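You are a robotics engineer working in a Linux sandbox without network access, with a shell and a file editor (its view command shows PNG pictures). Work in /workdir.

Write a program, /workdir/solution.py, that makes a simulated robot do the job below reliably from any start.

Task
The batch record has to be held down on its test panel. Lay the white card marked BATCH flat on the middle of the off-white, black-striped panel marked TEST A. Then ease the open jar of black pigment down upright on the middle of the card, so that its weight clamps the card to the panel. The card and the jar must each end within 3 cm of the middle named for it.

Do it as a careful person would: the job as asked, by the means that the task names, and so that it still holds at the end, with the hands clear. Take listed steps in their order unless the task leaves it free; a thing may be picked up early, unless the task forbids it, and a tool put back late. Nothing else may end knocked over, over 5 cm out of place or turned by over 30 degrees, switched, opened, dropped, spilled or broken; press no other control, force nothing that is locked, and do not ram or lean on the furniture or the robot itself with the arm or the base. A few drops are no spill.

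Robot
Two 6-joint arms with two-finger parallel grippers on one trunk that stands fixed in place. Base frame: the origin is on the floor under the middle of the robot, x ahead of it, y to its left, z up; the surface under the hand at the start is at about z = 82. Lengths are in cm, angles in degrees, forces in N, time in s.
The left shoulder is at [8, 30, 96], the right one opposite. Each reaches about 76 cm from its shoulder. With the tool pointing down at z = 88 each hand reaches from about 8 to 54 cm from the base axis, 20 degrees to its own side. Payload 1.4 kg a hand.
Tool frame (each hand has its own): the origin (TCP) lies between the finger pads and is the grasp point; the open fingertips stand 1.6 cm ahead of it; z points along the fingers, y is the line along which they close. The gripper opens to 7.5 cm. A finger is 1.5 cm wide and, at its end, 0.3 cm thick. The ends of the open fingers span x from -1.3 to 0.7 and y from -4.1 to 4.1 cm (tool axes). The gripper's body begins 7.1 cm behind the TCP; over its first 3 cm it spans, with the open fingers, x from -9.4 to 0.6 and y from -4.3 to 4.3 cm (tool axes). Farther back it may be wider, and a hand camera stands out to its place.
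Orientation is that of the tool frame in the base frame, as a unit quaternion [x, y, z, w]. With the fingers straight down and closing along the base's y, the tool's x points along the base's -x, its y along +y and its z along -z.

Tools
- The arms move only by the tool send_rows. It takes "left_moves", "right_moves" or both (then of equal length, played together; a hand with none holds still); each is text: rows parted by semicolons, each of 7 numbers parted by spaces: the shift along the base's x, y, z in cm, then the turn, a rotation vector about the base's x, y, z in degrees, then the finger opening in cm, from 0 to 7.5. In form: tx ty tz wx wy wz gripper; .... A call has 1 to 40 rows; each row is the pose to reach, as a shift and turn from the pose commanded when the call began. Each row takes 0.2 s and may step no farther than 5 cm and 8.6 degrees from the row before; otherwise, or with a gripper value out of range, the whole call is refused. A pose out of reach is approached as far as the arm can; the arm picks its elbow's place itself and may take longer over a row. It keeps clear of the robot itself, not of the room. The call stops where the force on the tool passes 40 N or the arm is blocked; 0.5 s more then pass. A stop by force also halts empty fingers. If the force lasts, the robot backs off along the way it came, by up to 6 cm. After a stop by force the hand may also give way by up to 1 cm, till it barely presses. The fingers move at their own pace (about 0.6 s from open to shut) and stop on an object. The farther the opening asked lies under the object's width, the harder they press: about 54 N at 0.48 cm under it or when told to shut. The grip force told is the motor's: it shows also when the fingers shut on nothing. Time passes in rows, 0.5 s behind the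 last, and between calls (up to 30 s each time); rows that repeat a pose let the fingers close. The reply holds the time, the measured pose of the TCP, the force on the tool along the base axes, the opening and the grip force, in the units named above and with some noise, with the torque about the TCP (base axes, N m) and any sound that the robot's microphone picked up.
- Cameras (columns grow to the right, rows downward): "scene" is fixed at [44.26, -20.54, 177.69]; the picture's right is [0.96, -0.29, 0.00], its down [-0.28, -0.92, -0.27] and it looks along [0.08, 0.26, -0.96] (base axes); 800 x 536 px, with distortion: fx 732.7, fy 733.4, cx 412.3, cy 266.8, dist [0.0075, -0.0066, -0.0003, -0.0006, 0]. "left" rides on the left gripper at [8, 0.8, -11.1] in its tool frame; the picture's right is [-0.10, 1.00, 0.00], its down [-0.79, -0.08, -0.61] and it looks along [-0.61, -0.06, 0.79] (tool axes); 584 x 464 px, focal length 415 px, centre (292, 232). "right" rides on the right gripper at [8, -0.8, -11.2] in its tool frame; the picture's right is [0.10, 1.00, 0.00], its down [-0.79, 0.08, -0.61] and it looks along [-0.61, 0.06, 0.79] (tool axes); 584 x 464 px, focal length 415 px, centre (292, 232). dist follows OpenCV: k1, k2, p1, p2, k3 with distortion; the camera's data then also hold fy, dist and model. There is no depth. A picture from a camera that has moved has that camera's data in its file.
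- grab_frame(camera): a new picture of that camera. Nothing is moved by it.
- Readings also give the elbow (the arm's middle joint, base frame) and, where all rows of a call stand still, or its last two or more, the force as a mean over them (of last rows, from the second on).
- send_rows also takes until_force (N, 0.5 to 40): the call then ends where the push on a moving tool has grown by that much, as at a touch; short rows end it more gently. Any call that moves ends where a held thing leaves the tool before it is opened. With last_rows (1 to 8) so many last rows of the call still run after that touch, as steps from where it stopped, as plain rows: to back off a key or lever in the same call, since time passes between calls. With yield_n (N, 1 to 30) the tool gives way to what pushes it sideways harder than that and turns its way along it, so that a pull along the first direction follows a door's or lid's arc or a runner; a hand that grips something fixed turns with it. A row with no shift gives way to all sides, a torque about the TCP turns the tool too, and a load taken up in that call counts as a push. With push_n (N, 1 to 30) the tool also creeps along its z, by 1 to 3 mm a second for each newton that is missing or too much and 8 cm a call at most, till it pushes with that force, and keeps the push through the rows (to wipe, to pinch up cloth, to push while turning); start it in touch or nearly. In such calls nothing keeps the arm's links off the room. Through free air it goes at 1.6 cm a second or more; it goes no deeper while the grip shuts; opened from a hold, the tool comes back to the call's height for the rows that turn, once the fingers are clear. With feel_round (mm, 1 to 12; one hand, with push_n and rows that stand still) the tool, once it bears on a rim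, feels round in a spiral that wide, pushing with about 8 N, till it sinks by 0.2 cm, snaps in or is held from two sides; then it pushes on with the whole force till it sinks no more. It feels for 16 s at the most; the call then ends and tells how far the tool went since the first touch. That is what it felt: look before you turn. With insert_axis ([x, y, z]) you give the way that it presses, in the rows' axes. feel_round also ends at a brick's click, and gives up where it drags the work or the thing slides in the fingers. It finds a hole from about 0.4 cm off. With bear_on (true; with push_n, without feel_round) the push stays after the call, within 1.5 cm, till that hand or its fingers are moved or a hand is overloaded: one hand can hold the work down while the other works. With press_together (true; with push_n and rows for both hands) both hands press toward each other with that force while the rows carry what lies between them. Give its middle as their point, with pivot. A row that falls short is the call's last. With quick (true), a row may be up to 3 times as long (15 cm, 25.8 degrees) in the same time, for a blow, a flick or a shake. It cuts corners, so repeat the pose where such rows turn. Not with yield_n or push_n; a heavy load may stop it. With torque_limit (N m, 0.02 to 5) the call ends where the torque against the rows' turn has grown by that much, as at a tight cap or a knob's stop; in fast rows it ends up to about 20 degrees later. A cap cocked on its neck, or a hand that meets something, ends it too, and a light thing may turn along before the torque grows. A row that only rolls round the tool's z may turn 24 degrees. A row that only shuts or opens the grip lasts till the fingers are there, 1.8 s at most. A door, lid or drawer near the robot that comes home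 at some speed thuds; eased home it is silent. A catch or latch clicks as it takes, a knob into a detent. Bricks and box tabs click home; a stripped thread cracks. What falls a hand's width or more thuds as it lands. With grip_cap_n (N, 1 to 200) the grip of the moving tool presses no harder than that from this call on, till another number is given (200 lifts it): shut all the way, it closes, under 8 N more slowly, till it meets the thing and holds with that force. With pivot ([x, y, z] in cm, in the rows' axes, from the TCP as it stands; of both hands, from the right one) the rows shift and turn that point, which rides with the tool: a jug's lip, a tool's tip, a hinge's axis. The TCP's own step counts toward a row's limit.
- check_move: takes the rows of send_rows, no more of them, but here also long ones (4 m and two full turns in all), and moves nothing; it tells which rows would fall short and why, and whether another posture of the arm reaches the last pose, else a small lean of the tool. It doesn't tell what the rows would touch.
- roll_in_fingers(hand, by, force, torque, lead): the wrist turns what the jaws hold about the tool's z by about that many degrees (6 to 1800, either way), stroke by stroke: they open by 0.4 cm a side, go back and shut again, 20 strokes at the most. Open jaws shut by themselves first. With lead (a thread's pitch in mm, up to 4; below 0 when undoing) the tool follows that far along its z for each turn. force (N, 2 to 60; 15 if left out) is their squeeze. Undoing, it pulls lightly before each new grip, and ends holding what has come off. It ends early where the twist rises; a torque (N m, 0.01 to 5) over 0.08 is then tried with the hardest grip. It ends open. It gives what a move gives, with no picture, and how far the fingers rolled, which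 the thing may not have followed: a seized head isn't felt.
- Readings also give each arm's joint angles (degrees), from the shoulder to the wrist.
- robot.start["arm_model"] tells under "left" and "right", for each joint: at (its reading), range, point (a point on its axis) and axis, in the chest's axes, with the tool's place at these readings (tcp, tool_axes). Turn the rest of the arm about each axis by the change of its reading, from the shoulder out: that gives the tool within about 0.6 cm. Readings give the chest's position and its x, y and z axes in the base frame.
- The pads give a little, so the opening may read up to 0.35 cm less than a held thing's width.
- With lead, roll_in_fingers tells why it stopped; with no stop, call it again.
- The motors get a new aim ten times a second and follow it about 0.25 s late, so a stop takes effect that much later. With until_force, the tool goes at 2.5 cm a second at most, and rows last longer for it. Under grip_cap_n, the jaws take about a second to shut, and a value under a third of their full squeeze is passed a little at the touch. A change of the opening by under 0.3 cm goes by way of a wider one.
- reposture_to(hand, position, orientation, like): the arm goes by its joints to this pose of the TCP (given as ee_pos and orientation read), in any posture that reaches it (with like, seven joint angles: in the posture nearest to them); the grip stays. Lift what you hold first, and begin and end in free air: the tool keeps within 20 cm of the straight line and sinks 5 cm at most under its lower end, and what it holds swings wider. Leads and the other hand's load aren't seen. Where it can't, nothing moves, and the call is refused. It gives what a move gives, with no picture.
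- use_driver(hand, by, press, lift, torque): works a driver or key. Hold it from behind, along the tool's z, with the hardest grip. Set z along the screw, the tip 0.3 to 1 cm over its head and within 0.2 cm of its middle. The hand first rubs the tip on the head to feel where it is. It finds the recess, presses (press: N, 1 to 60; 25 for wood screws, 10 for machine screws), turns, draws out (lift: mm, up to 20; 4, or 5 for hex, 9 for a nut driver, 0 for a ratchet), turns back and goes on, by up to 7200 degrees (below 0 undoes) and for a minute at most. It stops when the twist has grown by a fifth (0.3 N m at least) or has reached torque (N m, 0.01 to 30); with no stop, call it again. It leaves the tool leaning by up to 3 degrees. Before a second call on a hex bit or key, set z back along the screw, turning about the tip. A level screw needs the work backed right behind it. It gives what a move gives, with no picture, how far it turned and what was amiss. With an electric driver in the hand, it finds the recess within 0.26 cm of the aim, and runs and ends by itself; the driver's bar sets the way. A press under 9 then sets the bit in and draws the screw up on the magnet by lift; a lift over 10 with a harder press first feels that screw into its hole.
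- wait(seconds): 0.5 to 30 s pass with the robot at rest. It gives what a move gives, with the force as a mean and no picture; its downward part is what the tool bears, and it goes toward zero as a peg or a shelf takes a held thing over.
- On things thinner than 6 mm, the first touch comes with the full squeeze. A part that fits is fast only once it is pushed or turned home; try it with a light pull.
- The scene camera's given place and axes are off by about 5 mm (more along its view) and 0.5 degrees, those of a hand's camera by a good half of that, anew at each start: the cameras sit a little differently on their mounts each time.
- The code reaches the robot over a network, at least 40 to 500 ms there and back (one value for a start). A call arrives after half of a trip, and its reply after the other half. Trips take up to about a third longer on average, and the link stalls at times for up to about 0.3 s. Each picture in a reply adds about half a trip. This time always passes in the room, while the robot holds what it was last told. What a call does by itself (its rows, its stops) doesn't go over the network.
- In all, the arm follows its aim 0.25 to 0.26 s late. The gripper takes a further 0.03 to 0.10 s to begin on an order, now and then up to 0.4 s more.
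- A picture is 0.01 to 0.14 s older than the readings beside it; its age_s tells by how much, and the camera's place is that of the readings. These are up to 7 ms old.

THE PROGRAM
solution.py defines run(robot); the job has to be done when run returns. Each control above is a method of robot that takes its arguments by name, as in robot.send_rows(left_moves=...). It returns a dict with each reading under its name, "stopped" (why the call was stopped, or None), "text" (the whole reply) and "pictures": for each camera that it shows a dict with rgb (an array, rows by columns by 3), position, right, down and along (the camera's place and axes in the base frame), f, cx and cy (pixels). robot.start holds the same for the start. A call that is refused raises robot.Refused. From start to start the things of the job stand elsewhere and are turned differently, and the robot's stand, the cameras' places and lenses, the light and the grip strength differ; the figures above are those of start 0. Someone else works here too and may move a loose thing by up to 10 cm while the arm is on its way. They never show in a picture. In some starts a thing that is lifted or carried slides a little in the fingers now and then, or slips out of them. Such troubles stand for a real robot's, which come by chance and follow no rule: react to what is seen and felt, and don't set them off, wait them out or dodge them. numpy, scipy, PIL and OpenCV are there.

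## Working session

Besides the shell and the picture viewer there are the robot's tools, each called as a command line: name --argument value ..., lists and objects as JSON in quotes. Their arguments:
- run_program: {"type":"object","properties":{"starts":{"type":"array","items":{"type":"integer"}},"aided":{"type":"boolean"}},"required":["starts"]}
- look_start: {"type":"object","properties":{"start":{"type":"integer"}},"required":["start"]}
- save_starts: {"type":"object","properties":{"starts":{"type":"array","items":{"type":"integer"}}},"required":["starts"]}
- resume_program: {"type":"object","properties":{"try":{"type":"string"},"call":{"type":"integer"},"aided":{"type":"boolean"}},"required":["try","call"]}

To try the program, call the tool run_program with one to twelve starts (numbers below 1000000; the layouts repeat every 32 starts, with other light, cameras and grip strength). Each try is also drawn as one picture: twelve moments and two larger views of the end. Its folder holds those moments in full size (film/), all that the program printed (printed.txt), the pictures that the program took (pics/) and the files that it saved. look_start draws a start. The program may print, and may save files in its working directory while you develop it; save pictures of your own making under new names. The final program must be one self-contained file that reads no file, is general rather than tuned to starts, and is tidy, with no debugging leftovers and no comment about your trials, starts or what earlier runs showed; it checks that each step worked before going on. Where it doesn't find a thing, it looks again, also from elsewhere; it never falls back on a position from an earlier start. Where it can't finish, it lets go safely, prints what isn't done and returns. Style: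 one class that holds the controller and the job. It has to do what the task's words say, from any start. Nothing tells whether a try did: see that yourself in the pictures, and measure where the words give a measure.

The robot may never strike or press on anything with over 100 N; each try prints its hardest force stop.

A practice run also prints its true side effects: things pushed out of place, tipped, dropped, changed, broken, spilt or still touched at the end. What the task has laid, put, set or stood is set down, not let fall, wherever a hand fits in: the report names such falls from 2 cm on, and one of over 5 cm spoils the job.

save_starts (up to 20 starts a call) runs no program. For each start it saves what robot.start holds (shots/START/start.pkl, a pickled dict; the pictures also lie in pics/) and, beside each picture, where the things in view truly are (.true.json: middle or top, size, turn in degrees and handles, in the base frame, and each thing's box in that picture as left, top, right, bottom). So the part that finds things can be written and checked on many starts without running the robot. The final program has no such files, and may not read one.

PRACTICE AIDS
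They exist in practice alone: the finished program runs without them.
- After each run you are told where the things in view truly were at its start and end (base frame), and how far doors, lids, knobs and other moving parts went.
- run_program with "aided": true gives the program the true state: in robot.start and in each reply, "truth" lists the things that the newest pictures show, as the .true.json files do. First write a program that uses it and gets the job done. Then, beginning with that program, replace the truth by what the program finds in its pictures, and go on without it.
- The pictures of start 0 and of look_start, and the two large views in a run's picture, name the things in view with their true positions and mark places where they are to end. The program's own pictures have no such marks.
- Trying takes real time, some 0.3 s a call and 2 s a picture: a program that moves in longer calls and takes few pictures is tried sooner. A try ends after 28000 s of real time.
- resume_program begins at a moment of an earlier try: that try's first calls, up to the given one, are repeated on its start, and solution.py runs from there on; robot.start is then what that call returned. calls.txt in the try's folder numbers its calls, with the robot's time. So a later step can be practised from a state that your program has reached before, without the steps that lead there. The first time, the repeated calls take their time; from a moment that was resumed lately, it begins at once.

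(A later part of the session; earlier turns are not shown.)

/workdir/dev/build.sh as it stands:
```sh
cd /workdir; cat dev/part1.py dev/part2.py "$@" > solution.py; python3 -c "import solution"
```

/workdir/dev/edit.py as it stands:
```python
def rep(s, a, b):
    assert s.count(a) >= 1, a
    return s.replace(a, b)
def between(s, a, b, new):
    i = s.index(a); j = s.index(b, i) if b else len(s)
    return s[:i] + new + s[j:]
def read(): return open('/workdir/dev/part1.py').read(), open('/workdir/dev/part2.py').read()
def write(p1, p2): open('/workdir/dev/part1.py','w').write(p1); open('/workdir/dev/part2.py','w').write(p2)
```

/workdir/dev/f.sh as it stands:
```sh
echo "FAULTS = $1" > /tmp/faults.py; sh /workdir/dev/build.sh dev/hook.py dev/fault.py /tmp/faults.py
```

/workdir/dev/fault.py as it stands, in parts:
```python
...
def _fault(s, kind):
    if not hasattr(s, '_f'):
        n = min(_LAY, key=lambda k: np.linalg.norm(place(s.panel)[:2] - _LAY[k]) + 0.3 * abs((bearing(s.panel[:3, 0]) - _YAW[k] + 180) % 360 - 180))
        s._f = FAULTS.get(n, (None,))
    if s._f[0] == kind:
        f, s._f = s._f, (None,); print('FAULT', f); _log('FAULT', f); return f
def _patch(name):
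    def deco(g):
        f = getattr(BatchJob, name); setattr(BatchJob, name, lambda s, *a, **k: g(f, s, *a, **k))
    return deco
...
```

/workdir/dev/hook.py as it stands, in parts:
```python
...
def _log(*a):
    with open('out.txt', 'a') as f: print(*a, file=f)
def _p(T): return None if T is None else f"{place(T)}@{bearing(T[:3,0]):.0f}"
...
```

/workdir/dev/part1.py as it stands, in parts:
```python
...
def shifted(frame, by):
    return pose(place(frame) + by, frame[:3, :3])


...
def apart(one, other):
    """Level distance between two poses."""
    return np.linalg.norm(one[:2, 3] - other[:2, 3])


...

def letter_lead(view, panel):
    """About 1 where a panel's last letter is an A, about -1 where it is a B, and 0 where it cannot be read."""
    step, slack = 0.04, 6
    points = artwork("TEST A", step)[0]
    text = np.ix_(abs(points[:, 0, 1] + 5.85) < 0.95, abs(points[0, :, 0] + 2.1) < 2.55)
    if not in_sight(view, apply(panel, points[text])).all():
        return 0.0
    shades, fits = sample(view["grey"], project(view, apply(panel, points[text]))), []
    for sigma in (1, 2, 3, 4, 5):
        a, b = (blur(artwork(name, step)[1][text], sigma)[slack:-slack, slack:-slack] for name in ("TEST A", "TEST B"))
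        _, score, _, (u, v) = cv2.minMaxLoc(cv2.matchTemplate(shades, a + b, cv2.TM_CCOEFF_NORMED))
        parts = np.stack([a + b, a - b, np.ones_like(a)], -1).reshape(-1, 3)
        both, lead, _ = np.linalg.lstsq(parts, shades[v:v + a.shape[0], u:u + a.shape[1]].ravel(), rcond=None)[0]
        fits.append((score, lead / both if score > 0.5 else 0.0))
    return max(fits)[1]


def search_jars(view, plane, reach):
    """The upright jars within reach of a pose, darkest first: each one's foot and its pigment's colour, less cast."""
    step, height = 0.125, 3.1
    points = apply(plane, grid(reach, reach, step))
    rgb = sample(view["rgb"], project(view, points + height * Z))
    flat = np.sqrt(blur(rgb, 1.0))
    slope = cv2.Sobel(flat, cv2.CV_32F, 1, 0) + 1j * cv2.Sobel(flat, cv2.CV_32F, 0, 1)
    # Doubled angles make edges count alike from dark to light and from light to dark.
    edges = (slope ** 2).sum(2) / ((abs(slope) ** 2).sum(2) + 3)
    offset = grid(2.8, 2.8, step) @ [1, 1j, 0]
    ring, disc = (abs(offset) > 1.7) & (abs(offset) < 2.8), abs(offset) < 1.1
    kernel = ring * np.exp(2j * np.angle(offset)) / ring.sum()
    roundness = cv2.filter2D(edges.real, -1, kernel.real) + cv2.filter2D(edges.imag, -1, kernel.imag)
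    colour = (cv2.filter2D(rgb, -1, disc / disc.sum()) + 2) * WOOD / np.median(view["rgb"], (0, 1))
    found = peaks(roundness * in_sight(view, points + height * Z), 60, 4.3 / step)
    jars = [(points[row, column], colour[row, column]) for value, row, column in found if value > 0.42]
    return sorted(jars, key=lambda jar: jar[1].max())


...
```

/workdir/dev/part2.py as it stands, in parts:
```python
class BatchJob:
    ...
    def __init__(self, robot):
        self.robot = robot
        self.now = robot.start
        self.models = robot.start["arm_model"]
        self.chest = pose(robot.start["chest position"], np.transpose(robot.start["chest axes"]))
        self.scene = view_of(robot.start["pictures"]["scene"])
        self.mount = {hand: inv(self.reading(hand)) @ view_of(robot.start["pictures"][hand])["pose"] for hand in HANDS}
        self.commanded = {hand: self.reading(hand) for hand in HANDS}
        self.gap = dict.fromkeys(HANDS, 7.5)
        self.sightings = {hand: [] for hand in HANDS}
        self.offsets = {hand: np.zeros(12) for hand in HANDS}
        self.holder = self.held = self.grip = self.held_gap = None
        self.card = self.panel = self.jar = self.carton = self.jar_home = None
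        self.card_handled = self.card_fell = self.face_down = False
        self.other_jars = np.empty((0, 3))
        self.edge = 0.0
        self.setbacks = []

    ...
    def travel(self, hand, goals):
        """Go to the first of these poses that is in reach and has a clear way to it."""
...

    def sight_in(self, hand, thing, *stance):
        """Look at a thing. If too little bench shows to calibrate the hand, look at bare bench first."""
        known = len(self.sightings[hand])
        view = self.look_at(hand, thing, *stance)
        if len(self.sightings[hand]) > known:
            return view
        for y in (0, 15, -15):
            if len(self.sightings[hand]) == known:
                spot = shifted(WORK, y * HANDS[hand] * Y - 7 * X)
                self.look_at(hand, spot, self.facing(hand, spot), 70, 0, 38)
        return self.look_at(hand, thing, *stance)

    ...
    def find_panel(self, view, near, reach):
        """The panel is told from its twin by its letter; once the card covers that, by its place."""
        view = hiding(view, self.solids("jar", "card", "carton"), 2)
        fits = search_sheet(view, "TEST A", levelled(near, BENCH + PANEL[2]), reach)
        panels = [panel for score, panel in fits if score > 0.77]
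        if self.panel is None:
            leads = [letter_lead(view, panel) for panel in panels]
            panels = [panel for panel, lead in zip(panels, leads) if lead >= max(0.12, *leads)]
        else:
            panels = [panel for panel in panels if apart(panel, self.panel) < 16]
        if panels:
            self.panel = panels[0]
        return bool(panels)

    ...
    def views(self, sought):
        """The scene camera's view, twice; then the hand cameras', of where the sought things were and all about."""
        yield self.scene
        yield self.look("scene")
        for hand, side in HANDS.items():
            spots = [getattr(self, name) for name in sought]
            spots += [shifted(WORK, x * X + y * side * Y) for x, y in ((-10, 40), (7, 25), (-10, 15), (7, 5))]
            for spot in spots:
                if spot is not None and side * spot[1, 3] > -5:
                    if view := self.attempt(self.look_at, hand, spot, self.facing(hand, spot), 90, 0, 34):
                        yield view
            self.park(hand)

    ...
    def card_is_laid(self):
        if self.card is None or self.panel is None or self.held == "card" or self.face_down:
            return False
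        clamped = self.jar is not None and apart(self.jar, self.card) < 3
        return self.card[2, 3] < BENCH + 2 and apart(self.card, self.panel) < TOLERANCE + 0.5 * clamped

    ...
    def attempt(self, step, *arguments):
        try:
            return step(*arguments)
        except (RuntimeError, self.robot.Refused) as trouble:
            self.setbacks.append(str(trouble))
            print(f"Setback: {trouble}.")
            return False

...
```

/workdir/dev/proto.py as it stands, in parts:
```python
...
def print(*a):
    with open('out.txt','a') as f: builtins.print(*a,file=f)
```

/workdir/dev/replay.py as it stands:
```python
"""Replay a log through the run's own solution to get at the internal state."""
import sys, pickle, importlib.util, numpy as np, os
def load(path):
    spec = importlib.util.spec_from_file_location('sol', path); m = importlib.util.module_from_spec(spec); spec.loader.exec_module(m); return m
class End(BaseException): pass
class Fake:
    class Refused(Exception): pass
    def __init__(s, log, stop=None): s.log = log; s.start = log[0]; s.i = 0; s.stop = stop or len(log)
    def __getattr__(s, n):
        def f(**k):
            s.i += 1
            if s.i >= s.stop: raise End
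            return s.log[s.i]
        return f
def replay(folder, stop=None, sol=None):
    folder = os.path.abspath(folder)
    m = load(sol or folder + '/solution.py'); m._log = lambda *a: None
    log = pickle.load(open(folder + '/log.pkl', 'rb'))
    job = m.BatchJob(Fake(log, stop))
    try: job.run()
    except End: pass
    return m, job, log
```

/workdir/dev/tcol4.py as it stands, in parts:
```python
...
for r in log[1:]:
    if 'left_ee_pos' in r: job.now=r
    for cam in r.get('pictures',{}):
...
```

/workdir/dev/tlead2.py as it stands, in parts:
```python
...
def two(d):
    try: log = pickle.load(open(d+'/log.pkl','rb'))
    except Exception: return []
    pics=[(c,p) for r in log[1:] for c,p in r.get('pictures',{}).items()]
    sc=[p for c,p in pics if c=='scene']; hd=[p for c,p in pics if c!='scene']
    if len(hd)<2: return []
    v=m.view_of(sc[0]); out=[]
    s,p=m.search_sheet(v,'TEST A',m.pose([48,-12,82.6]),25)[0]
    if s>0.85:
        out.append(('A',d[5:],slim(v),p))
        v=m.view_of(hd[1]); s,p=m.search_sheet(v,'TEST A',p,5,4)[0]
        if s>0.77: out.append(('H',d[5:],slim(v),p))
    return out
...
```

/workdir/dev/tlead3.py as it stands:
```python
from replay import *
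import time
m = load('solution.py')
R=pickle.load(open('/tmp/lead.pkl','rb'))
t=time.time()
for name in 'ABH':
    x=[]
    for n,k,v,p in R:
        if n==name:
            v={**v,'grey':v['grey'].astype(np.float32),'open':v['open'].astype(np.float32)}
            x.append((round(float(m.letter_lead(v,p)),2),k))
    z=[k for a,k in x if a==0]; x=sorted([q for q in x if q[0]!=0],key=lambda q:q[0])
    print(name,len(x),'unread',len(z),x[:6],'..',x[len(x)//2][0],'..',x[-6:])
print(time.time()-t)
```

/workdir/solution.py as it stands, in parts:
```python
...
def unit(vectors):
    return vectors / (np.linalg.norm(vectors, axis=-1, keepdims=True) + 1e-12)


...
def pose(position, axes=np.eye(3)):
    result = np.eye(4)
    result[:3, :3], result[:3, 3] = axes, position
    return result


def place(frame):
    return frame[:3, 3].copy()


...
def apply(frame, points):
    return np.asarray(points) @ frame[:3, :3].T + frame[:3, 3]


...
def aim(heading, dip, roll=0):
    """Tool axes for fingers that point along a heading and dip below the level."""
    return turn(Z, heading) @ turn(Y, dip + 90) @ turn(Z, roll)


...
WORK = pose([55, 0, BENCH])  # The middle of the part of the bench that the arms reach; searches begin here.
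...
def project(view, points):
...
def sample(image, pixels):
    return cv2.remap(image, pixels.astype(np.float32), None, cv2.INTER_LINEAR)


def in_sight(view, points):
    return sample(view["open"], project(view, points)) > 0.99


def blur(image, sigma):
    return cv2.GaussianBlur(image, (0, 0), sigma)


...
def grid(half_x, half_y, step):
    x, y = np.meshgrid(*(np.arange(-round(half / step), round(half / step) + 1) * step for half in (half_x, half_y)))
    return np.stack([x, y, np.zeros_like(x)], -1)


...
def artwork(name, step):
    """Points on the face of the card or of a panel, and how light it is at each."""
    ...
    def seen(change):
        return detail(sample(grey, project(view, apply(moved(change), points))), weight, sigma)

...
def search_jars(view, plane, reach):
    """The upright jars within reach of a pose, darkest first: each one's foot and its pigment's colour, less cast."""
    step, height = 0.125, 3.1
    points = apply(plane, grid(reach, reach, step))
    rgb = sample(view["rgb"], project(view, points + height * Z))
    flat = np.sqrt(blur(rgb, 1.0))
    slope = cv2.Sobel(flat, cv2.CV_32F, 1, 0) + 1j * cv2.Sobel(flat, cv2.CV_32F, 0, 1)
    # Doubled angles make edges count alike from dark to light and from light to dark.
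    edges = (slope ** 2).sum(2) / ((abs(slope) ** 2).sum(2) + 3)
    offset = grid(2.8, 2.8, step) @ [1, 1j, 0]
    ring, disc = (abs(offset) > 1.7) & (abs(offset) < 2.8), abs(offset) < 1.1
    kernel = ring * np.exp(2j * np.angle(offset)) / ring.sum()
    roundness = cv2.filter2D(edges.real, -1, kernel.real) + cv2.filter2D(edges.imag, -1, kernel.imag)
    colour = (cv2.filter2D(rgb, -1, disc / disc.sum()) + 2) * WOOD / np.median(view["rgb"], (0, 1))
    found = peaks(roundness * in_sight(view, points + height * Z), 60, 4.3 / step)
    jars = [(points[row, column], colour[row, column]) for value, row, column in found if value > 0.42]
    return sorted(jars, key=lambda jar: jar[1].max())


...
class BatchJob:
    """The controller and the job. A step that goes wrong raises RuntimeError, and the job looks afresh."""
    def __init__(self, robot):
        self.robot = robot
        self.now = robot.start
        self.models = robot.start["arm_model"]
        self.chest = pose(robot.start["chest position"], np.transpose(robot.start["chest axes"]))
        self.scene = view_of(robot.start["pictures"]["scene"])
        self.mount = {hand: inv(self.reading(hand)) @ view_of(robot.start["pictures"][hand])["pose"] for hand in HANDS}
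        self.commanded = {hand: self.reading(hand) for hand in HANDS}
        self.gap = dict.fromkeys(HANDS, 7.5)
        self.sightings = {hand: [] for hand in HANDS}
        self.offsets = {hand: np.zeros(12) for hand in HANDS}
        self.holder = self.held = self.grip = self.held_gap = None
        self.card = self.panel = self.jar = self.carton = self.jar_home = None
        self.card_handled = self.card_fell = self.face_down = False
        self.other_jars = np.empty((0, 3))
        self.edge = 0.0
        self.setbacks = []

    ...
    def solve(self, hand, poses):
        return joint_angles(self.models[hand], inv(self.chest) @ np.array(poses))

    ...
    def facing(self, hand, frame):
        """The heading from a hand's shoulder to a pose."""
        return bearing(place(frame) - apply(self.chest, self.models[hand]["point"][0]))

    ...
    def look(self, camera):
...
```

```bash
cd /workdir && cat > dev/tlead4.py <<'EOF'
from replay import *
import time, cv2
m = load('solution.py')
from itertools import product
R=pickle.load(open('/tmp/lead.pkl','rb'))
step=0.04
points=m.artwork('TEST A',step)[0]
def win(x0,x1,h): return np.ix_(abs(points[:,0,1]+5.85)<h,(points[0,:,0]>x0)&(points[0,:,0]<x1))
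D=[]
for n,k,v,p in R:
    v={**v,'grey':v['grey'].astype(np.float32),'open':v['open'].astype(np.float32)}
    if m.in_sight(v,m.apply(p,points[win(-2.2,0.5,0.95)])).all(): D.append((n,k,m.sample(v['grey'],m.project(v,m.apply(p,points)))))
A,B=(m.artwork(n,step)[1] for n in ('TEST A','TEST B'))
def lin(img,x0,x1,pre):
    text=win(x0,x1,0.95); shades=img[text]; fits=[]; slack=6
    if pre: shades=m.blur(shades,pre)
    for sigma in (1,2,3,4,5):
        a,b=(m.blur(q[text],np.hypot(sigma,pre))[slack:-slack,slack:-slack] for q in (A,B))
        _,score,_,(u,v)=cv2.minMaxLoc(cv2.matchTemplate(shades,a+b,cv2.TM_CCOEFF_NORMED))
        parts=np.stack([a+b,a-b,np.ones_like(a)],-1).reshape(-1,3)
        both,lead,_=np.linalg.lstsq(parts,shades[v:v+a.shape[0],u:u+a.shape[1]].ravel(),rcond=None)[0]
        fits.append((score,lead/both))
    return max(fits)[1]
def ratio(img,x0,x1,pre):
    text=win(x0,x1,0.95); shades=img[text]; slack=6
    if pre: shades=m.blur(shades,pre)
    a,b=(1-max(cv2.matchTemplate(shades,m.blur(q[text],np.hypot(s,pre))[slack:-slack,slack:-slack],cv2.TM_CCOEFF_NORMED).max() for s in (1,2,3,4,5)) for q in (A,B))
    return np.log(b/a)
for f,x0,pre in product((lin,ratio),(-4.65,-2.2,-1.3),(0,1.5,3)):
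    r={c:np.sort([f(i,x0,0.45,pre) for n,k,i in D if n==c and (x0>-3 or i[win(x0,0.45,0.95)].min()>0)]) for c in 'ABH'}
    print(f.__name__,x0,pre,'A',r['A'][[0,1,2,len(r['A'])//2]].round(2),'B',r['B'][[len(r['B'])//2,-3,-2,-1]].round(2),'H',r['H'][:2].round(2),'d',((r['A'].mean()-r['B'].mean())/(r['A'].std()+r['B'].std())).round(2))
EOF
python3 dev/tlead4.py
```

```text
lin -4.65 0 A [0.43 0.48 0.53 0.87] B [-0.62  0.01  0.05  0.24] H [-0.48 -0.19] d 2.91
lin -4.65 1.5 A [0.29 0.43 0.57 0.89] B [-0.55  0.06  0.07  0.26] H [-0.38 -0.2 ] d 2.71
lin -4.65 3 A [-0.84  0.1   0.39  0.86] B [-0.45  0.07  0.29  0.35] H [0.08 0.38] d 1.77
lin -2.2 0 A [0.5  0.5  0.54 0.84] B [-0.47 -0.04 -0.04  0.31] H [-9.3  -4.01] d 3.19
lin -2.2 1.5 A [0.5  0.54 0.61 0.87] B [-0.38 -0.02  0.    0.34] H [-6.59 -3.94] d 3.28
lin -2.2 3 A [0.36 0.56 0.6  0.95] B [-0.21  0.27  0.29  0.69] H [-1.84 -0.34] d 2.61
lin -1.3 0 A [0.49 0.5  0.51 0.86] B [-0.42  0.26  0.4   0.68] H [-10.46  -0.01] d 2.71
lin -1.3 1.5 A [0.55 0.56 0.59 0.88] B [-0.37  0.28  0.44  0.69] H [-8.98  0.16] d 2.67
lin -1.3 3 A [0.49 0.54 0.55 0.84] B [-0.21  0.33  0.34  0.71] H [-5.74  0.09] d 2.54
ratio -4.65 0 A [0.18 0.26 0.27 0.63] B [-0.28  0.01  0.05  0.12] H [-0.01 -0.01] d 2.93
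ratio -4.65 1.5 A [0.06 0.23 0.3  0.74] B [-0.3   0.02  0.08  0.12] H [-0.02 -0.01] d 2.98
ratio -4.65 3 A [-0.17  0.04  0.3   0.79] B [-0.31  0.17  0.17  0.26] H [0.   0.01] d 2.46
ratio -2.2 0 A [0.55 0.55 0.58 1.15] B [-0.42  0.01  0.06  0.2 ] H [-0.06 -0.03] d 3.32
ratio -2.2 1.5 A [0.48 0.67 0.69 1.31] B [-0.41  0.08  0.15  0.25] H [-0.07 -0.03] d 3.39
ratio -2.2 3 A [0.17 0.72 0.82 1.39] B [-0.33  0.34  0.37  0.37] H [-0.08 -0.01] d 2.99
ratio -1.3 0 A [0.94 0.96 0.99 1.73] B [-0.55  0.25  0.3   0.4 ] H [-0.07  0.01] d 3.3
ratio -1.3 1.5 A [0.83 1.07 1.15 2.11] B [-0.49  0.35  0.4   0.44] H [-0.08  0.01] d 3.4
ratio -1.3 3 A [0.47 1.12 1.15 2.34] B [-0.29  0.5   0.54  0.66] H [-0.07  0.02] d 3.09
```

```bash
cd /workdir/dev && python3 - <<'EOF'
from edit import *
p1,p2=read()
p1=between(p1,'def letter_lead','def search_jars','''def letter_lead(view, panel):
    """How many times better the end of a panel's mark fits "T A" than "T B"; about 1 where it cannot be read."""
    step, slack = 0.04, 6
    points = artwork("TEST A", step)[0]
    end = np.ix_(abs(points[:, 0, 1] + 5.85) < 0.95, abs(points[0, :, 0] + 0.87) < 1.32)
    if not in_sight(view, apply(panel, points[end])).all():
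        return 1.0
    shades = sample(view["grey"], project(view, apply(panel, points[end])))

    def misfit(name):
        faces = (blur(artwork(name, step)[1][end], sigma)[slack:-slack, slack:-slack] for sigma in range(1, 6))
        return 1 - max(cv2.matchTemplate(shades, face, cv2.TM_CCOEFF_NORMED).max() for face in faces)

    return misfit("TEST B") / misfit("TEST A")


''')
p2=rep(p2,"lead >= max(0.12, *leads)","lead >= max(1.35, *leads)")
write(p1,p2)
EOF
cd .. && sh dev/build.sh dev/hook.py && sed -i 's/a==0/a==1/; s/q\[0\]!=0/q[0]!=1/' dev/tlead3.py && python3 dev/tlead3.py
```

```text
A 202 unread 17 [(1.73, 325), (1.74, '020_start1615'), (1.79, '014_start53'), (1.8, 1615), (1.83, '020_start1611'), (1.87, 320012)] .. 3.14 .. [(4.66, '009_start11'), (4.71, '008_start1'), (4.73, '017_start137'), (4.74, '016_start137'), (4.74, '018_start137'), (5.43, 331)]
B 53 unread 24 [(0.43, 645), (0.47, 651), (0.48, 1013), (0.49, 320005), (0.49, 640007), (0.5, 657)] .. 0.66 .. [(0.98, 15), (1.01, 640004), (1.01, 658), (1.01, 7), (1.06, 2), (1.22, 655)]
H 53 unread 0 [(0.94, '009_start8'), (0.97, '009_start12'), (0.97, '016_start40'), (0.99, '017_start40'), (1.07, '009_start11'), (1.19, '020_start1602')] .. 2.6 .. [(4.72, '017_start137'), (5.2, '016_start35'), (5.23, '017_start35'), (6.11, '010_start17'), (7.41, '016_start64'), (7.51, '017_start64')]
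1.5643389225006104
```

```bash
cd /workdir/dev && python3 - <<'EOF'
from edit import *
p1,p2=read()
p2=rep(p2,"""        self.other_jars = np.empty((0, 3))
""","""        self.other_jars = np.empty((0, 3))
        self.unread_panels = []
""")
p2=rep(p2,"""            leads = [letter_lead(view, panel) for panel in panels]
            panels = [panel for panel, lead in zip(panels, leads) if lead >= max(1.35, *leads)]
        else:
            panels = [panel for panel in panels if apart(panel, self.panel) < 16]
        if panels:
            self.panel = panels[0]
""","""            self.unread_panels = self.unread_panels or panels
            leads = [letter_lead(view, panel) for panel in panels]
            panels = [panel for panel, lead in zip(panels, leads) if lead >= max(1.35, *leads)]
        else:
            panels = [panel for panel in panels if apart(panel, self.panel) < 16]
        if panels:
            self.panel, self.unread_panels = panels[0], []
""")
p2=rep(p2,"spots = [getattr(self, name) for name in sought]\n","spots = [getattr(self, name) for name in sought] + self.unread_panels\n")
write(p1,p2)
open('fault.py','a').write('''@_patch('survey')
def _(f, s):
    f(s)
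    if s.card_is_laid():
        if x := _fault(s, 'jarmoved'): s.jar = shifted(s.jar, np.array([*x[1], 0]))
        if x := _fault(s, 'stackmoved'): s.card, s.panel = (shifted(t, np.array([*x[1], 0])) for t in (s.card, s.panel))
    else:
        if x := _fault(s, 'panelmoved'): s.panel = shifted(s.panel, np.array([*x[1], 0]))
        if x := _fault(s, 'cardmoved'): s.card, s.carton = (shifted(t, np.array([*x[1], 0])) for t in (s.card, s.carton))
''')
open('blind.py','w').write('''
_ll = letter_lead
def letter_lead(view, panel):
    r = 1.0 if view['pose'][2, 3] > 150 else _ll(view, panel); _log('lead', r, _p(panel)); return r
@_patch('find_jar')
def _(f, s, view, near, reach):
    if view['pose'][2, 3] > 150 and s.card_handled and reach != 16: return False
    return f(s, view, near, reach)
FAULTS = {}
''')
EOF
cd .. && sh dev/build.sh dev/hook.py dev/fault.py dev/blind.py
```

```text
(no output)
```

run_program --starts '[1615,6401,6411]'

```text
start 1615: the program ran to its end; ended at 190 s after 83 calls; force stops 0; side effects: none; picture: runs/026_start1615/film.png
truly, at the start (base frame, cm): batch board middle [63.0, 22.0, 93.6], turned -90.0 degrees; test panel middle [44.2, -14.6, 82.3], turned 149.0 degrees; pigment jar middle [70.1, -0.2, 84.3], turned -35.0 degrees; stock carton middle [63.0, 22.0, 87.7], turned -90.0 degrees; lid drawer middle [61.0, 45.0, 70.3], slid to 0.0 (shut 0.0, open 36.0); kitchen scale tare button middle [67.6, -52.0, 83.9], slid to -0.0 (shut 0.0, open 0.2); pigment jar middle [71.0, -8.7, 84.3], turned 85.0 degrees; pigment jar middle [74.8, -12.9, 84.3], turned 170.0 degrees; grinding plate middle [78.0, 39.0, 82.5], turned -88.0 degrees; kitchen scale middle [76.5, -47.0, 82.9], turned -93.0 degrees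; pigment jar middle [78.8, -16.8, 84.3], turned -50.0 degrees; pigment jar middle [74.4, -4.0, 84.3], turned -70.0 degrees; pigment jar middle [78.0, -8.3, 84.3], turned -110.0 degrees
truly, at the end (base frame, cm): batch board middle [44.3, -14.2, 82.7], turned -120.0 degrees; test panel middle [44.2, -14.6, 82.3], turned 149.0 degrees; pigment jar middle [70.1, -0.2, 84.3], turned -35.0 degrees
truly, parts that move: lid drawer slides from 0 (shut) to 360 (open) mm: 0 at the start, 0 to 0 on the way, 0 at the end; kitchen scale tare button slides from 0 (shut) to 2 (open) mm: -0 at the start, -0 to -0 on the way, -0 at the end; paper drawer slides from 0 (shut) to 360 (open) mm: 0 at the start, 0 to 0 on the way, 0 at the end
Setback: the left hand has no clear way.
Setback: the left hand has no clear way.
Setback: the left hand has no clear way.
Setback: the left hand has no clear way.
Setback: the left hand has no clear way.
Setback: the right hand has no clear way.
Setback: the right hand has no clear way.
Setback: the right hand has no clear way.
Setback: cannot find the jar.
Setback: the left hand has no clear way.
Setback: the left hand has no clear way.
Setback: the left hand has no clear way.
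Setback: the right hand has no clear way.
Setback: the right hand has no clear way.
Setback: the right hand has no clear way.
Setback: cannot find the jar.
Setback: the left hand has no clear way.
Setback: the left hand has no clear way.
Setback: the left hand has no clear way.
Setback: the right hand has no clear way.
Setback: the right hand has no clear way.
Setback: the right hand has no clear way.
Setback: cannot find the jar.
Setback: the left hand has no clear way.
Setback: the left hand has no clear way.
Setback: the left hand has no clear way.
Setback: the right hand has no clear way.
Setback: the right hand has no clear way.
Setback: the right hand has no clear way.
Setback: cannot find the jar.
Not done: the jar is not seen to stand on the middle of the card.

start 6401: the program ran to its end; ended at 182 s after 82 calls; force stops 0; side effects: none; picture: runs/026_start6401/film.png
truly, at the start (base frame, cm): batch board middle [53.0, 7.0, 93.6], turned -90.0 degrees; test panel middle [40.7, -33.2, 82.3], turned 149.0 degrees; pigment jar middle [60.1, -15.2, 84.3], turned -35.0 degrees; pigment jar middle [61.0, -23.7, 84.3], turned 85.0 degrees; pigment jar middle [64.8, -27.9, 84.3], turned 170.0 degrees; stock carton middle [53.0, 7.0, 87.7], turned -90.0 degrees; pigment jar middle [64.4, -19.0, 84.3], turned -70.0 degrees; pigment jar middle [68.0, -23.3, 84.3], turned -110.0 degrees; pigment jar middle [68.8, -31.8, 84.3], turned -50.0 degrees; grinding plate middle [68.0, 24.0, 82.5], turned -88.0 degrees; pigment jar middle [65.2, -12.9, 84.3], turned -170.0 degrees; pigment jar middle [72.1, -27.2, 84.3], turned -70.0 degrees; pigment jar middle [69.7, -17.2, 84.3], turned -80.0 degrees; pigment jar middle [73.5, -21.7, 84.3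], turned -150.0 degrees; pigment jar middle [75.2, -31.8, 84.3], turned 10.0 degrees; pigment jar middle [70.8, -11.4, 84.3], turned 170.0 degrees
truly, at the end (base frame, cm): batch board middle [40.2, -33.1, 82.7], turned -123.0 degrees; test panel middle [40.7, -33.2, 82.3], turned 149.0 degrees; pigment jar middle [60.1, -15.2, 84.3], turned -35.0 degrees; kitchen scale tare button middle [57.6, -67.0, 83.9], slid to -0.0 (shut 0.0, open 0.2); paper drawer middle [51.0, -70.0, 70.3], slid to 0.0 (shut 0.0, open 36.0); kitchen scale middle [66.5, -62.0, 82.9], turned -93.0 degrees
truly, parts that move: kitchen scale tare button slides from 0 (shut) to 2 (open) mm: -0 at the start, -0 to -0 on the way, -0 at the end; paper drawer slides from 0 (shut) to 360 (open) mm: 0 at the start, 0 to 0 on the way, 0 at the end
Setback: the left hand has no clear way.
Setback: the left hand has no clear way.
Setback: the left hand has no clear way.
Setback: the left hand has no clear way.
Setback: the right hand has no clear way.
Setback: the right hand has no clear way.
Setback: the right hand has no clear way.
Setback: cannot find the jar.
Setback: the left hand has no clear way.
Setback: the left hand has no clear way.
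Setback: the right hand has no clear way.
Setback: the right hand has no clear way.
Setback: the right hand has no clear way.
Setback: cannot find the jar.
Setback: the left hand has no clear way.
Setback: the left hand has no clear way.
Setback: the right hand has no clear way.
Setback: the right hand has no clear way.
Setback: the right hand has no clear way.
Setback: cannot find the jar.
Setback: the left hand has no clear way.
Setback: the left hand has no clear way.
Setback: the right hand has no clear way.
Setback: the right hand has no clear way.
Setback: the right hand has no clear way.
Setback: cannot find the jar.
Not done: the jar is not seen to stand on the middle of the card.

start 6411: the program ran to its end; ended at 171 s after 78 calls; force stops 0; side effects: none; picture: runs/026_start6411/film.png
truly, at the start (base frame, cm): batch board middle [58.0, 7.0, 93.6], turned -90.0 degrees; test panel middle [48.2, 10.5, 82.3], turned 180.0 degrees; pigment jar middle [65.1, -15.2, 84.3], turned -35.0 degrees; pigment jar middle [66.0, -23.7, 84.3], turned 85.0 degrees; stock carton middle [58.0, 7.0, 87.7], turned -90.0 degrees; pigment jar middle [69.8, -27.9, 84.3], turned 170.0 degrees; pigment jar middle [69.4, -19.0, 84.3], turned -70.0 degrees; pigment jar middle [73.0, -23.3, 84.3], turned -110.0 degrees; grinding plate middle [73.0, 24.0, 82.5], turned -88.0 degrees; pigment jar middle [70.2, -12.9, 84.3], turned -170.0 degrees; pigment jar middle [74.7, -17.2, 84.3], turned -80.0 degrees; pigment jar middle [77.1, -27.2, 84.3], turned -70.0 degrees; pigment jar middle [78.5, -21.7, 84.3], turned -150.0 degrees; pigment jar middle [75.8, -11.4, 84.3], turned 170.0 degrees; pigment jar middle [80.3, -16.3, 84.3], turned -50.0 degrees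; pigment jar middle [82.8, -26.9, 84.3], turned 150.0 degrees
truly, at the end (base frame, cm): batch board middle [47.8, 10.6, 82.7], turned -93.0 degrees; test panel middle [48.2, 10.5, 82.3], turned 179.0 degrees; pigment jar middle [65.1, -15.2, 84.3], turned -35.0 degrees; kitchen scale tare button middle [62.6, -67.0, 83.9], slid to -0.0 (shut 0.0, open 0.2)
truly, parts that move: kitchen scale tare button slides from 0 (shut) to 2 (open) mm: -0 at the start, -0 to -0 on the way, -0 at the end
Setback: the left hand has no clear way.
Setback: the left hand has no clear way.
Setback: the right hand has no clear way.
Setback: the right hand has no clear way.
Setback: the right hand has no clear way.
Setback: cannot find the jar.
Setback: the left hand has no clear way.
Setback: the left hand has no clear way.
Setback: the right hand has no clear way.
Setback: the right hand has no clear way.
Setback: the right hand has no clear way.
Setback: cannot find the jar.
Setback: the left hand has no clear way.
Setback: the left hand has no clear way.
Setback: the right hand has no clear way.
Setback: the right hand has no clear way.
Setback: the right hand has no clear way.
Setback: cannot find the jar.
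Setback: the left hand has no clear way.
Setback: the left hand has no clear way.
Setback: the right hand has no clear way.
Setback: the right hand has no clear way.
Setback: the right hand has no clear way.
Setback: cannot find the jar.
Not done: the jar is not seen to stand on the middle of the card.
```

```bash
cd /workdir && cat > dev/tobl.py <<'EOF'
import pickle, numpy as np, glob, sys, cv2, os
sys.path.insert(0,'/workdir')
import solution as S
from solution import *
S._log=lambda *a:None
class R:
    Refused=KeyError
    def __init__(s,log): s.start=log[0]
    def grab_frame(s,camera): return s.cur
if not os.path.exists('/tmp/obl.pkl'):
  V=[]
  for d in sorted(glob.glob('runs/02[06]_*')):
    log = pickle.load(open(d+'/log.pkl','rb')); rb=R(log); job=S.BatchJob(rb); n=0; seen=[]
    for r in log[1:]:
        if 'left_ee_pos' in r: job.now=r
        for cam in r.get('pictures',{}):
            rb.cur=r; v=job.look(cam)
            if cam=='scene':
                if n==0: job.scene=v
                n+=1; j=S.search_jars(v,S.WORK,50)[0]
                if j[1].min()>0.62*j[1].max(): jar=j[0]
                continue
            if any(np.linalg.norm(place(v['pose'])-q)<2 for q in seen): continue
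            seen.append(place(v['pose'])); V.append((d[5:],v,jar))
  pickle.dump(V,open('/tmp/obl.pkl','wb'))
V=pickle.load(open('/tmp/obl.pkl','rb'))
import inspect
src=inspect.getsource(S.search_jars)
for h in (3.1,4.6):
    exec(src.replace('0.125, 3.1',f'0.125, {h}'))
    print('height',h)
    for d,v,jar in V:
        vis=in_sight(v,grid(2,2,1)+jar+4.7*Z).all()
        el=np.degrees(np.arcsin(unit(place(v['pose'])-jar-4.7*Z)[2]))
        js=search_jars(v,WORK,50)
        ok=js and js[0][1].max()<0.55 and js[0][1].min()>0.62*js[0][1].max()
        if vis and el>25 or ok: print(' ',d,'vis',vis,'elev',round(el),'found',bool(ok), js and (np.round(np.linalg.norm(js[0][0]-jar),1).item(), js[0][1].round(2)))
EOF
python3 dev/tobl.py | head -70
```

```text
height 3.1
  020_start1601 vis True elev 31 found False (1.2, array([0.83, 0.76, 0.65]))
  020_start1601 vis True elev 32 found False (1.5, array([0.74, 0.68, 0.63]))
  020_start1602 vis True elev 31 found False (1.2, array([0.8 , 0.75, 0.66]))
  020_start1605 vis True elev 25 found False (14.5, array([1.03, 1.16, 0.99]))
  020_start1605 vis True elev 31 found False (21.7, array([1.37, 1.42, 1.08]))
  020_start1607 vis True elev 31 found False (13.8, array([1.22, 0.94, 0.77]))
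  020_start1611 vis True elev 31 found True (0.4, array([0.54, 0.53, 0.5 ]))
  020_start1613 vis True elev 31 found True (0.6, array([0.54, 0.52, 0.48]))
  020_start1615 vis True elev 26 found False (4.0, array([0.7 , 0.68, 0.67]))
  020_start1615 vis True elev 36 found False (2.8, array([0.65, 0.64, 0.63]))
  020_start1615 vis True elev 40 found False (0.3, array([1.07, 1.05, 0.99]))
  020_start1617 vis True elev 32 found False (13.1, array([1.56, 1.21, 0.98]))
  020_start1618 vis True elev 26 found False (2.5, array([0.92, 0.8 , 0.66]))
  020_start1618 vis True elev 31 found False (1.9, array([0.88, 0.8 , 0.7 ]))
  020_start1620 vis True elev 33 found False (11.8, array([1.06, 1.12, 0.78]))
  020_start1620 vis True elev 31 found False (17.8, array([1.81, 1.46, 0.85]))
height 4.6
  020_start1601 vis True elev 31 found False (1.4, array([0.67, 0.63, 0.55]))
  020_start1601 vis True elev 32 found False (0.7, array([0.75, 0.69, 0.63]))
  020_start1602 vis True elev 31 found False (1.3, array([0.73, 0.69, 0.6 ]))
  020_start1605 vis True elev 25 found False (12.9, array([0.95, 1.1 , 0.92]))
  020_start1605 vis True elev 31 found False (15.0, array([1.68, 1.45, 1.01]))
  020_start1607 vis True elev 31 found False (1.0, array([0.7 , 0.65, 0.58]))
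  020_start1611 vis True elev 31 found False (10.6, array([1.47, 1.1 , 0.89]))
  020_start1613 vis True elev 31 found False (1.4, array([0.6 , 0.56, 0.51]))
  020_start1615 vis True elev 26 found False (6.7, array([0.7 , 0.69, 0.67]))
  020_start1615 vis True elev 36 found False (4.5, array([0.65, 0.65, 0.64]))
  020_start1615 vis True elev 40 found False (1.8, array([1.01, 1.  , 0.93]))
  020_start1617 vis True elev 32 found False (16.9, array([1.66, 1.72, 1.42]))
  020_start1618 vis True elev 26 found False (29.6, array([1.14, 1.12, 1.  ]))
  020_start1618 vis True elev 31 found False (1.2, array([0.67, 0.61, 0.54]))
  020_start1620 vis True elev 33 found False (13.4, array([1.06, 1.09, 0.88]))
  020_start1620 vis True elev 31 found False (14.8, array([1.97, 1.69, 1.21]))
```

```bash
cd /workdir && cat > dev/tsteep.py <<'EOF'
from replay import *
m = load('solution.py')
from itertools import product
st = pickle.load(open('shots/1615/start.pkl', 'rb')); job = m.BatchJob(Fake([st]))
print(st['arm_model']['left']['range'])
for spot in ([70,0],[70,-20],[65,-15],[60,-15],[45,-15],[40,-30],[75,-10]):
    P=m.pose([*spot,82]); hand='right'
    for dist in (30,38):
        best=[]
        C=list(product(range(-60,61,15),range(20,111,10),range(-150,151,30)))
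        sight=m.unit(np.array([0,-0.25,1]))
        G=[];E=[]
        for aside,dip,roll in C:
            ax=m.aim(job.facing(hand,P)+aside,dip,roll)
            G.append(m.pose(m.place(P)-ax@m.apply(job.mount[hand],sight*dist),ax))
            E.append(np.degrees(np.arcsin(-(ax@job.mount[hand][:3,:3]@sight)[2])))
        room=job.solve(hand,G)[1]
        r=sorted([(round(e),c) for e,c,q in zip(E,C,room) if q>4],reverse=True)
        print(spot,dist,r[:4])
EOF
python3 dev/tsteep.py
```

```text
[[-148.0, 173.0], [-88.0, 118.0], [0.0, 0.0], [2.0, 175.0], [-88.0, 88.0], [2.0, 178.0], [-118.0, 118.0]]
[70, 0] 30 [(58, (-15, 50, -120)), (58, (-30, 50, -120)), (54, (30, 50, 120)), (54, (15, 50, 120))]
[70, 0] 38 [(58, (-15, 50, -120)), (58, (-30, 50, -120)), (54, (30, 50, 120)), (54, (15, 50, 120))]
[70, -20] 30 [(70, (-45, 50, -150)), (66, (45, 50, 150)), (66, (-15, 60, -120)), (61, (30, 60, 120))]
[70, -20] 38 [(70, (-30, 50, -150)), (66, (45, 50, 150)), (66, (30, 50, 150)), (66, (-15, 60, -120))]
[65, -15] 30 [(77, (-30, 60, -150)), (73, (45, 60, 150)), (73, (30, 60, 150)), (70, (-30, 50, -150))]
[65, -15] 38 [(77, (-30, 60, -150)), (70, (-30, 50, -150)), (70, (-45, 50, -150)), (66, (45, 50, 150))]
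[60, -15] 30 [(77, (-30, 60, -150)), (77, (-45, 60, -150)), (76, (45, 70, 150)), (73, (45, 60, 150))]
[60, -15] 38 [(77, (-30, 60, -150)), (77, (-45, 60, -150)), (73, (45, 60, 150)), (73, (30, 60, 150))]
[45, -15] 30 [(80, (-30, 70, -150)), (80, (-45, 70, -150)), (80, (-60, 70, -150)), (77, (-30, 60, -150))]
[45, -15] 38 [(80, (-30, 70, -150)), (80, (-45, 70, -150)), (77, (-30, 60, -150)), (77, (-45, 60, -150))]
[40, -30] 30 [(80, (-30, 70, -150)), (80, (-45, 70, -150)), (80, (-60, 70, -150)), (77, (-30, 60, -150))]
[40, -30] 38 [(80, (-30, 70, -150)), (80, (-45, 70, -150)), (77, (-30, 60, -150)), (77, (-45, 60, -150))]
[75, -10] 30 [(58, (-15, 50, -120)), (54, (15, 50, 120)), (51, (-45, 30, -150)), (50, (-15, 40, -120))]
[75, -10] 38 [(58, (-15, 50, -120)), (58, (-30, 50, -120)), (54, (30, 50, 120)), (54, (15, 50, 120))]
```

```bash
cd /workdir/dev && python3 - <<'EOF'
from edit import *
p1,p2=read()
p2=rep(p2,"""    def sight_in(self""",'''    def look_down_on(self, hand, spot):
        """Look at a spot with a hand camera, from as nearly above it as the arm can get."""
        back = pose(-apply(self.mount[hand], 36 * unit(Z - 0.25 * Y)))
        goals = [pose(place(spot), aim(self.facing(hand, spot) + aside, dip, roll)) @ back
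                 for aside, dip, roll in product(range(-45, 46, 15), range(30, 91, 10), range(-150, 151, 30))]
        self.travel(hand, sorted(goals, key=lambda goal: -(goal @ self.mount[hand])[2, 3]))
        return self.look(hand)

    def sight_in(self''')
p2=rep(p2,"""                    if view := self.attempt(self.look_at, hand, spot, self.facing(hand, spot), 90, 0, 34):
                        yield view
""","""                    yield self.look_down_on(hand, spot)
""")
write(p1,p2)
EOF
cd .. && sh dev/build.sh dev/hook.py dev/fault.py dev/blind.py
```

```text
(no output)
```

run_program --starts '[1615,6401,6405]'

```text
start 1615: the program ran to its end; ended at 262 s after 110 calls; force stops 0; side effects: none; picture: runs/027_start1615/film.png
truly, at the start (base frame, cm): batch board middle [63.0, 22.0, 93.6], turned -90.0 degrees; test panel middle [44.2, -14.6, 82.3], turned 149.0 degrees; pigment jar middle [70.1, -0.2, 84.3], turned -35.0 degrees; stock carton middle [63.0, 22.0, 87.7], turned -90.0 degrees; lid drawer middle [61.0, 45.0, 70.3], slid to 0.0 (shut 0.0, open 36.0); kitchen scale tare button middle [67.6, -52.0, 83.9], slid to -0.0 (shut 0.0, open 0.2); pigment jar middle [71.0, -8.7, 84.3], turned 85.0 degrees; pigment jar middle [74.8, -12.9, 84.3], turned 170.0 degrees; grinding plate middle [78.0, 39.0, 82.5], turned -88.0 degrees; kitchen scale middle [76.5, -47.0, 82.9], turned -93.0 degrees; pigment jar middle [78.8, -16.8, 84.3], turned -50.0 degrees; pigment jar middle [74.4, -4.0, 84.3], turned -70.0 degrees; pigment jar middle [78.0, -8.3, 84.3], turned -110.0 degrees
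truly, at the end (base frame, cm): batch board middle [43.4, -14.3, 82.7], turned -111.0 degrees; test panel middle [44.2, -14.6, 82.3], turned 149.0 degrees; pigment jar middle [43.7, -14.5, 85.2], turned -29.0 degrees; kitchen scale tare button middle [67.6, -52.0, 83.9], slid to -0.0 (shut 0.0, open 0.2)
truly, parts that move: lid drawer slides from 0 (shut) to 360 (open) mm: 0 at the start, 0 to 0 on the way, 0 at the end; kitchen scale tare button slides from 0 (shut) to 2 (open) mm: -0 at the start, -0 to -0 on the way, -0 at the end
Setback: the jar is not in the fingers.
Done: the card lies 0.8 cm from the panel's middle, the jar 0.4 cm from the card's.

start 6401: the program ran to its end; ended at 229 s after 99 calls; force stops 0; side effects: none; picture: runs/027_start6401/film.png
truly, at the start (base frame, cm): batch board middle [53.0, 7.0, 93.6], turned -90.0 degrees; test panel middle [40.7, -33.2, 82.3], turned 149.0 degrees; pigment jar middle [60.1, -15.2, 84.3], turned -35.0 degrees; pigment jar middle [61.0, -23.7, 84.3], turned 85.0 degrees; pigment jar middle [64.8, -27.9, 84.3], turned 170.0 degrees; stock carton middle [53.0, 7.0, 87.7], turned -90.0 degrees; pigment jar middle [64.4, -19.0, 84.3], turned -70.0 degrees; pigment jar middle [68.0, -23.3, 84.3], turned -110.0 degrees; pigment jar middle [68.8, -31.8, 84.3], turned -50.0 degrees; grinding plate middle [68.0, 24.0, 82.5], turned -88.0 degrees; pigment jar middle [65.2, -12.9, 84.3], turned -170.0 degrees; pigment jar middle [72.1, -27.2, 84.3], turned -70.0 degrees; pigment jar middle [69.7, -17.2, 84.3], turned -80.0 degrees; pigment jar middle [73.5, -21.7, 84.3], turned -150.0 degrees; pigment jar middle [75.2, -31.8, 84.3], turned 10.0 degrees; pigment jar middle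 [70.8, -11.4, 84.3], turned 170.0 degrees
truly, at the end (base frame, cm): batch board middle [40.3, -33.0, 82.7], turned -124.0 degrees; test panel middle [40.7, -33.2, 82.3], turned 149.0 degrees; pigment jar middle [40.3, -32.7, 85.2], turned -35.0 degrees; kitchen scale tare button middle [57.6, -67.0, 83.9], slid to -0.0 (shut 0.0, open 0.2); paper drawer middle [51.0, -70.0, 70.3], slid to 0.0 (shut 0.0, open 36.0); kitchen scale middle [66.5, -62.0, 82.9], turned -93.0 degrees
truly, parts that move: kitchen scale tare button slides from 0 (shut) to 2 (open) mm: -0 at the start, -0 to -0 on the way, -0 at the end; paper drawer slides from 0 (shut) to 360 (open) mm: 0 at the start, 0 to 0 on the way, 0 at the end
Done: the card lies 0.4 cm from the panel's middle, the jar 0.4 cm from the card's.

start 6405: the program ran to its end; ended at 259 s after 106 calls; force stops 0; side effects: none; picture: runs/027_start6405/film.png
truly, at the start (base frame, cm): batch board middle [63.0, 2.0, 93.6], turned -90.0 degrees; test panel middle [46.4, -22.4, 82.3], turned 79.0 degrees; pigment jar middle [70.1, -20.2, 84.3], turned -35.0 degrees; lid drawer middle [61.0, 25.0, 70.3], slid to 0.0 (shut 0.0, open 36.0); pigment jar middle [71.0, -28.7, 84.3], turned 85.0 degrees; pigment jar middle [74.8, -32.9, 84.3], turned 170.0 degrees; pigment jar middle [74.4, -24.0, 84.3], turned -70.0 degrees; stock carton middle [63.0, 2.0, 87.7], turned -90.0 degrees; pigment jar middle [75.2, -17.9, 84.3], turned -170.0 degrees; pigment jar middle [78.0, -28.3, 84.3], turned -110.0 degrees; pigment jar middle [78.8, -36.8, 84.3], turned -50.0 degrees; grinding plate middle [78.0, 19.0, 82.5], turned -88.0 degrees; test panel middle [73.5, 52.0, 82.3], turned -94.0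 degrees; pigment jar middle [79.7, -22.2, 84.3], turned -80.0 degrees; pigment jar middle [82.1, -32.2, 84.3], turned -70.0 degrees; pigment jar middle [80.8, -16.4, 84.3], turned 170.0 degrees
truly, at the end (base frame, cm): batch board middle [46.4, -22.4, 82.7], turned 167.0 degrees; test panel middle [46.4, -22.4, 82.3], turned 79.0 degrees; pigment jar middle [46.4, -23.2, 85.2], turned -36.0 degrees
truly, parts that move: lid drawer slides from 0 (shut) to 360 (open) mm: 0 at the start, 0 to 0 on the way, 0 at the end
Done: the card lies 0.1 cm from the panel's middle, the jar 0.7 cm from the card's.
```

```bash
cd /workdir && grep -n "pick_jar\|find_jar\|take\|lose" runs/027_start1615/out.txt | cut -c1-190 | tail -32; echo; grep -n "pick_jar\|find_jar\|take\|lose" runs/020_start1615/out.txt | cut -c1-170 | head -16 | tail -9; for d in runs/020_*; do grep "pick_jar/take" $d/out.txt | cut -c1-150; done
```

```text
5:find_jar True [70.25  0.   82.  ]@0 26
50:send pinch_card/take/set_gap 75.7 l [60.6  27.42 93.77] h-44 d-0 r-90 lag[-0.14  0.05  0.33] gap 0.15 Fz 2.6  
72:find_jar True [70.5 -0.5 82. ]@0 26
74:send jar_step/pick_jar/set_gap 124.2 l [ 28.17  55.14 103.66] h49 d70 r1 lag[ 0.15  0.15 -0.28] gap 7.49 Fz -0.5  
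78:find_jar True [70.25  0.   82.  ]@0 26
79:send jar_step/pick_jar/travel 136.2 l [64.96  0.76 88.22] h-12 d26 r-0 lag[-0.16 -0.32  0.59] gap 7.49 Fz 1.0  
80:send pick_jar/settle/nudge 137.8 l [65.13  1.17 87.86] h-12 d27 r-0 lag[-0.08 -0.25  0.74] gap 7.49 Fz 1.2  
81:send jar_step/pick_jar/go 140.2 l [69.97 -0.2  86.33] h-12 d26 r-0 lag[-0.04 -0.24  0.7 ] gap 7.49 Fz 0.9  
82:send pick_jar/settle/nudge 141.9 l [69.93  0.07 85.79] h-12 d26 r-0 lag[-0.05 -0.24  0.78] gap 7.49 Fz 1.8  
83:send pick_jar/take/set_gap 144.1 l [69.93  0.08 85.78] h-12 d26 r-0 lag[-0.05 -0.23  0.77] gap 5.02 Fz 1.2  
84:send check_hold/lose/set_gap 149.0 l [68.64  0.56 88.66] h-12 d27 r0 lag[0.01 0.03 0.01] gap 7.49 Fz -0.7  
85:send jar_step/pick_jar/go 149.0 l [68.64  0.56 88.66] h-12 d27 r0 lag[0.01 0.03 0.01] gap 7.49 Fz -0.7  
95:find_jar True [69.15 -0.4  82.  ]@0 26
100:find_jar True [69.03  0.35 82.  ]@0 26
101:send jar_step/pick_jar/travel 182.8 l [64.21  2.4  87.75] h-24 d34 r-0 lag[-0.02 -0.07  0.71] gap 7.49 Fz 0.0  
102:send pick_jar/settle/nudge 184.4 l [64.29  2.39 87.4 ] h-24 d34 r-0 lag[ 0.09 -0.19  1.01] gap 7.49 Fz 0.8  
103:send jar_step/pick_jar/go 186.6 l [68.78  0.26 85.92] h-24 d34 r-0 lag[-0.02 -0.19  0.89] gap 7.49 Fz 0.7  
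104:send pick_jar/settle/nudge 188.2 l [68.74  0.37 85.24] h-24 d34 r-0 lag[-0.02 -0.29  1.03] gap 7.49 Fz 1.0  
105:send pick_jar/take/set_gap 190.5 l [68.88  0.29 85.18] h-24 d34 r0 lag[ 0.11 -0.37  0.97] gap 5.13 Fz 1.4  
106:send jar_step/pick_jar/go 193.8 l [67.33  0.88 87.74] h-24 d36 r0 lag[-0.07 -0.2  -1.32] gap 5.13 Fz -1.0  
129:find_jar False [ 43.63 -14.76  82.8 ]@-0 26
130:find_jar False [ 43.63 -14.76  82.8 ]@-0 26
133:find_jar False [ 43.63 -14.76  82.8 ]@-0 26
134:find_jar False [ 43.63 -14.76  82.8 ]@-0 26
137:find_jar False [ 43.63 -14.76  82.8 ]@-0 26
138:find_jar False [ 43.63 -14.76  82.8 ]@-0 26
141:find_jar False [ 43.63 -14.76  82.8 ]@-0 26
142:find_jar False [ 43.63 -14.76  82.8 ]@-0 26
146:find_jar True [ 43.71 -14.52  82.8 ]@0 26

49:send jar_step/pick_jar/go 85.2 l [69.97 -0.14 86.25] h-6 d26 r-0 lag[-0.03 -0.16  0.62] gap 7.49 Fz 0.7  
50:send pick_jar/settle/nudge 86.6 l [70.09 -0.08 86.1 ] h-6 d26 r-0 lag[ 0.12 -0.27  1.02] gap 7.49 Fz 2.3  
51:send pick_jar/settle/nudge 88.0 l [70.06 -0.08 85.96] h-6 d26 r-0 lag[ 0.23 -0.38  1.28] gap 7.49 Fz 2.8  
52:send pick_jar/settle/nudge 89.4 l [70.04 -0.06 86.04] h-6 d25 r-1 lag[ 0.31 -0.47  1.63] gap 7.49 Fz 3.4  
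53:send pick_jar/take/set_gap 91.4 l [70.04 -0.11 86.05] h-6 d25 r-1 lag[ 0.31 -0.52  1.64] gap 5.02 Fz 3.0  
54:send jar_step/pick_jar/go 93.8 l [68.59  0.35 88.41] h-6 d27 r0 lag[ 0.11  0.17 -1.24] gap 5.02 Fz -1.9  
68:find_jar False [ 43.42 -14.36  82.8 ]@0 26
69:find_jar False [ 43.42 -14.36  82.8 ]@0 26
75:find_jar False [ 43.42 -14.36  82.8 ]@0 26
send pick_jar/take/set_gap 83.8 r [ 60.94 -14.6   84.46] h-12 d47 r0 lag[-0.16  0.2   0.39] gap 5.11 Fz 1.3  
send pick_jar/take/set_gap 120.6 r [ 56.08 -16.46  84.55] h-60 d51 r-0 lag[-0.07  0.21 -0.01] gap 5.25 Fz -0.1  
send pick_jar/take/set_gap 92.1 r [ 64.31 -15.28  84.46] h-6 d46 r0 lag[0.07 0.19 0.57] gap 5.28 Fz 0.5  
send pick_jar/take/set_gap 97.0 r [ 70.69 -21.3   84.28] h-6 d43 r0 lag[0.05 0.1  0.66] gap 5.25 Fz -0.2  
send pick_jar/take/set_gap 96.5 r [ 64.49 -11.21  84.51] h-6 d51 r0 lag[0.09 0.19 0.62] gap 5.26 Fz 1.7  
send pick_jar/take/set_gap 87.1 r [ 65.8  -16.04  84.54] h-6 d46 r0 lag[-0.09  0.27  0.63] gap 5.15 Fz -0.5  
send pick_jar/take/set_gap 98.2 r [ 64.35 -10.3   84.63] h-6 d46 r1 lag[0.28 0.2  1.05] gap 5.17 Fz 1.1  
send pick_jar/take/set_gap 91.4 l [70.04 -0.11 86.05] h-6 d25 r-1 lag[ 0.31 -0.52  1.64] gap 5.02 Fz 3.0  
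send pick_jar/take/set_gap 97.7 r [ 70.36 -20.95  84.36] h-6 d42 r0 lag[0.23 0.21 0.71] gap 5.25 Fz 0.7  
send pick_jar/take/set_gap 97.5 r [64.   -9.97 84.43] h-6 d46 r0 lag[0.06 0.19 0.6 ] gap 5.17 Fz 1.0  
send pick_jar/take/set_gap 89.8 r [ 66.33 -20.01  84.46] h-6 d47 r0 lag[-0.03  0.19  0.49] gap 5.2 Fz -0.9  
```

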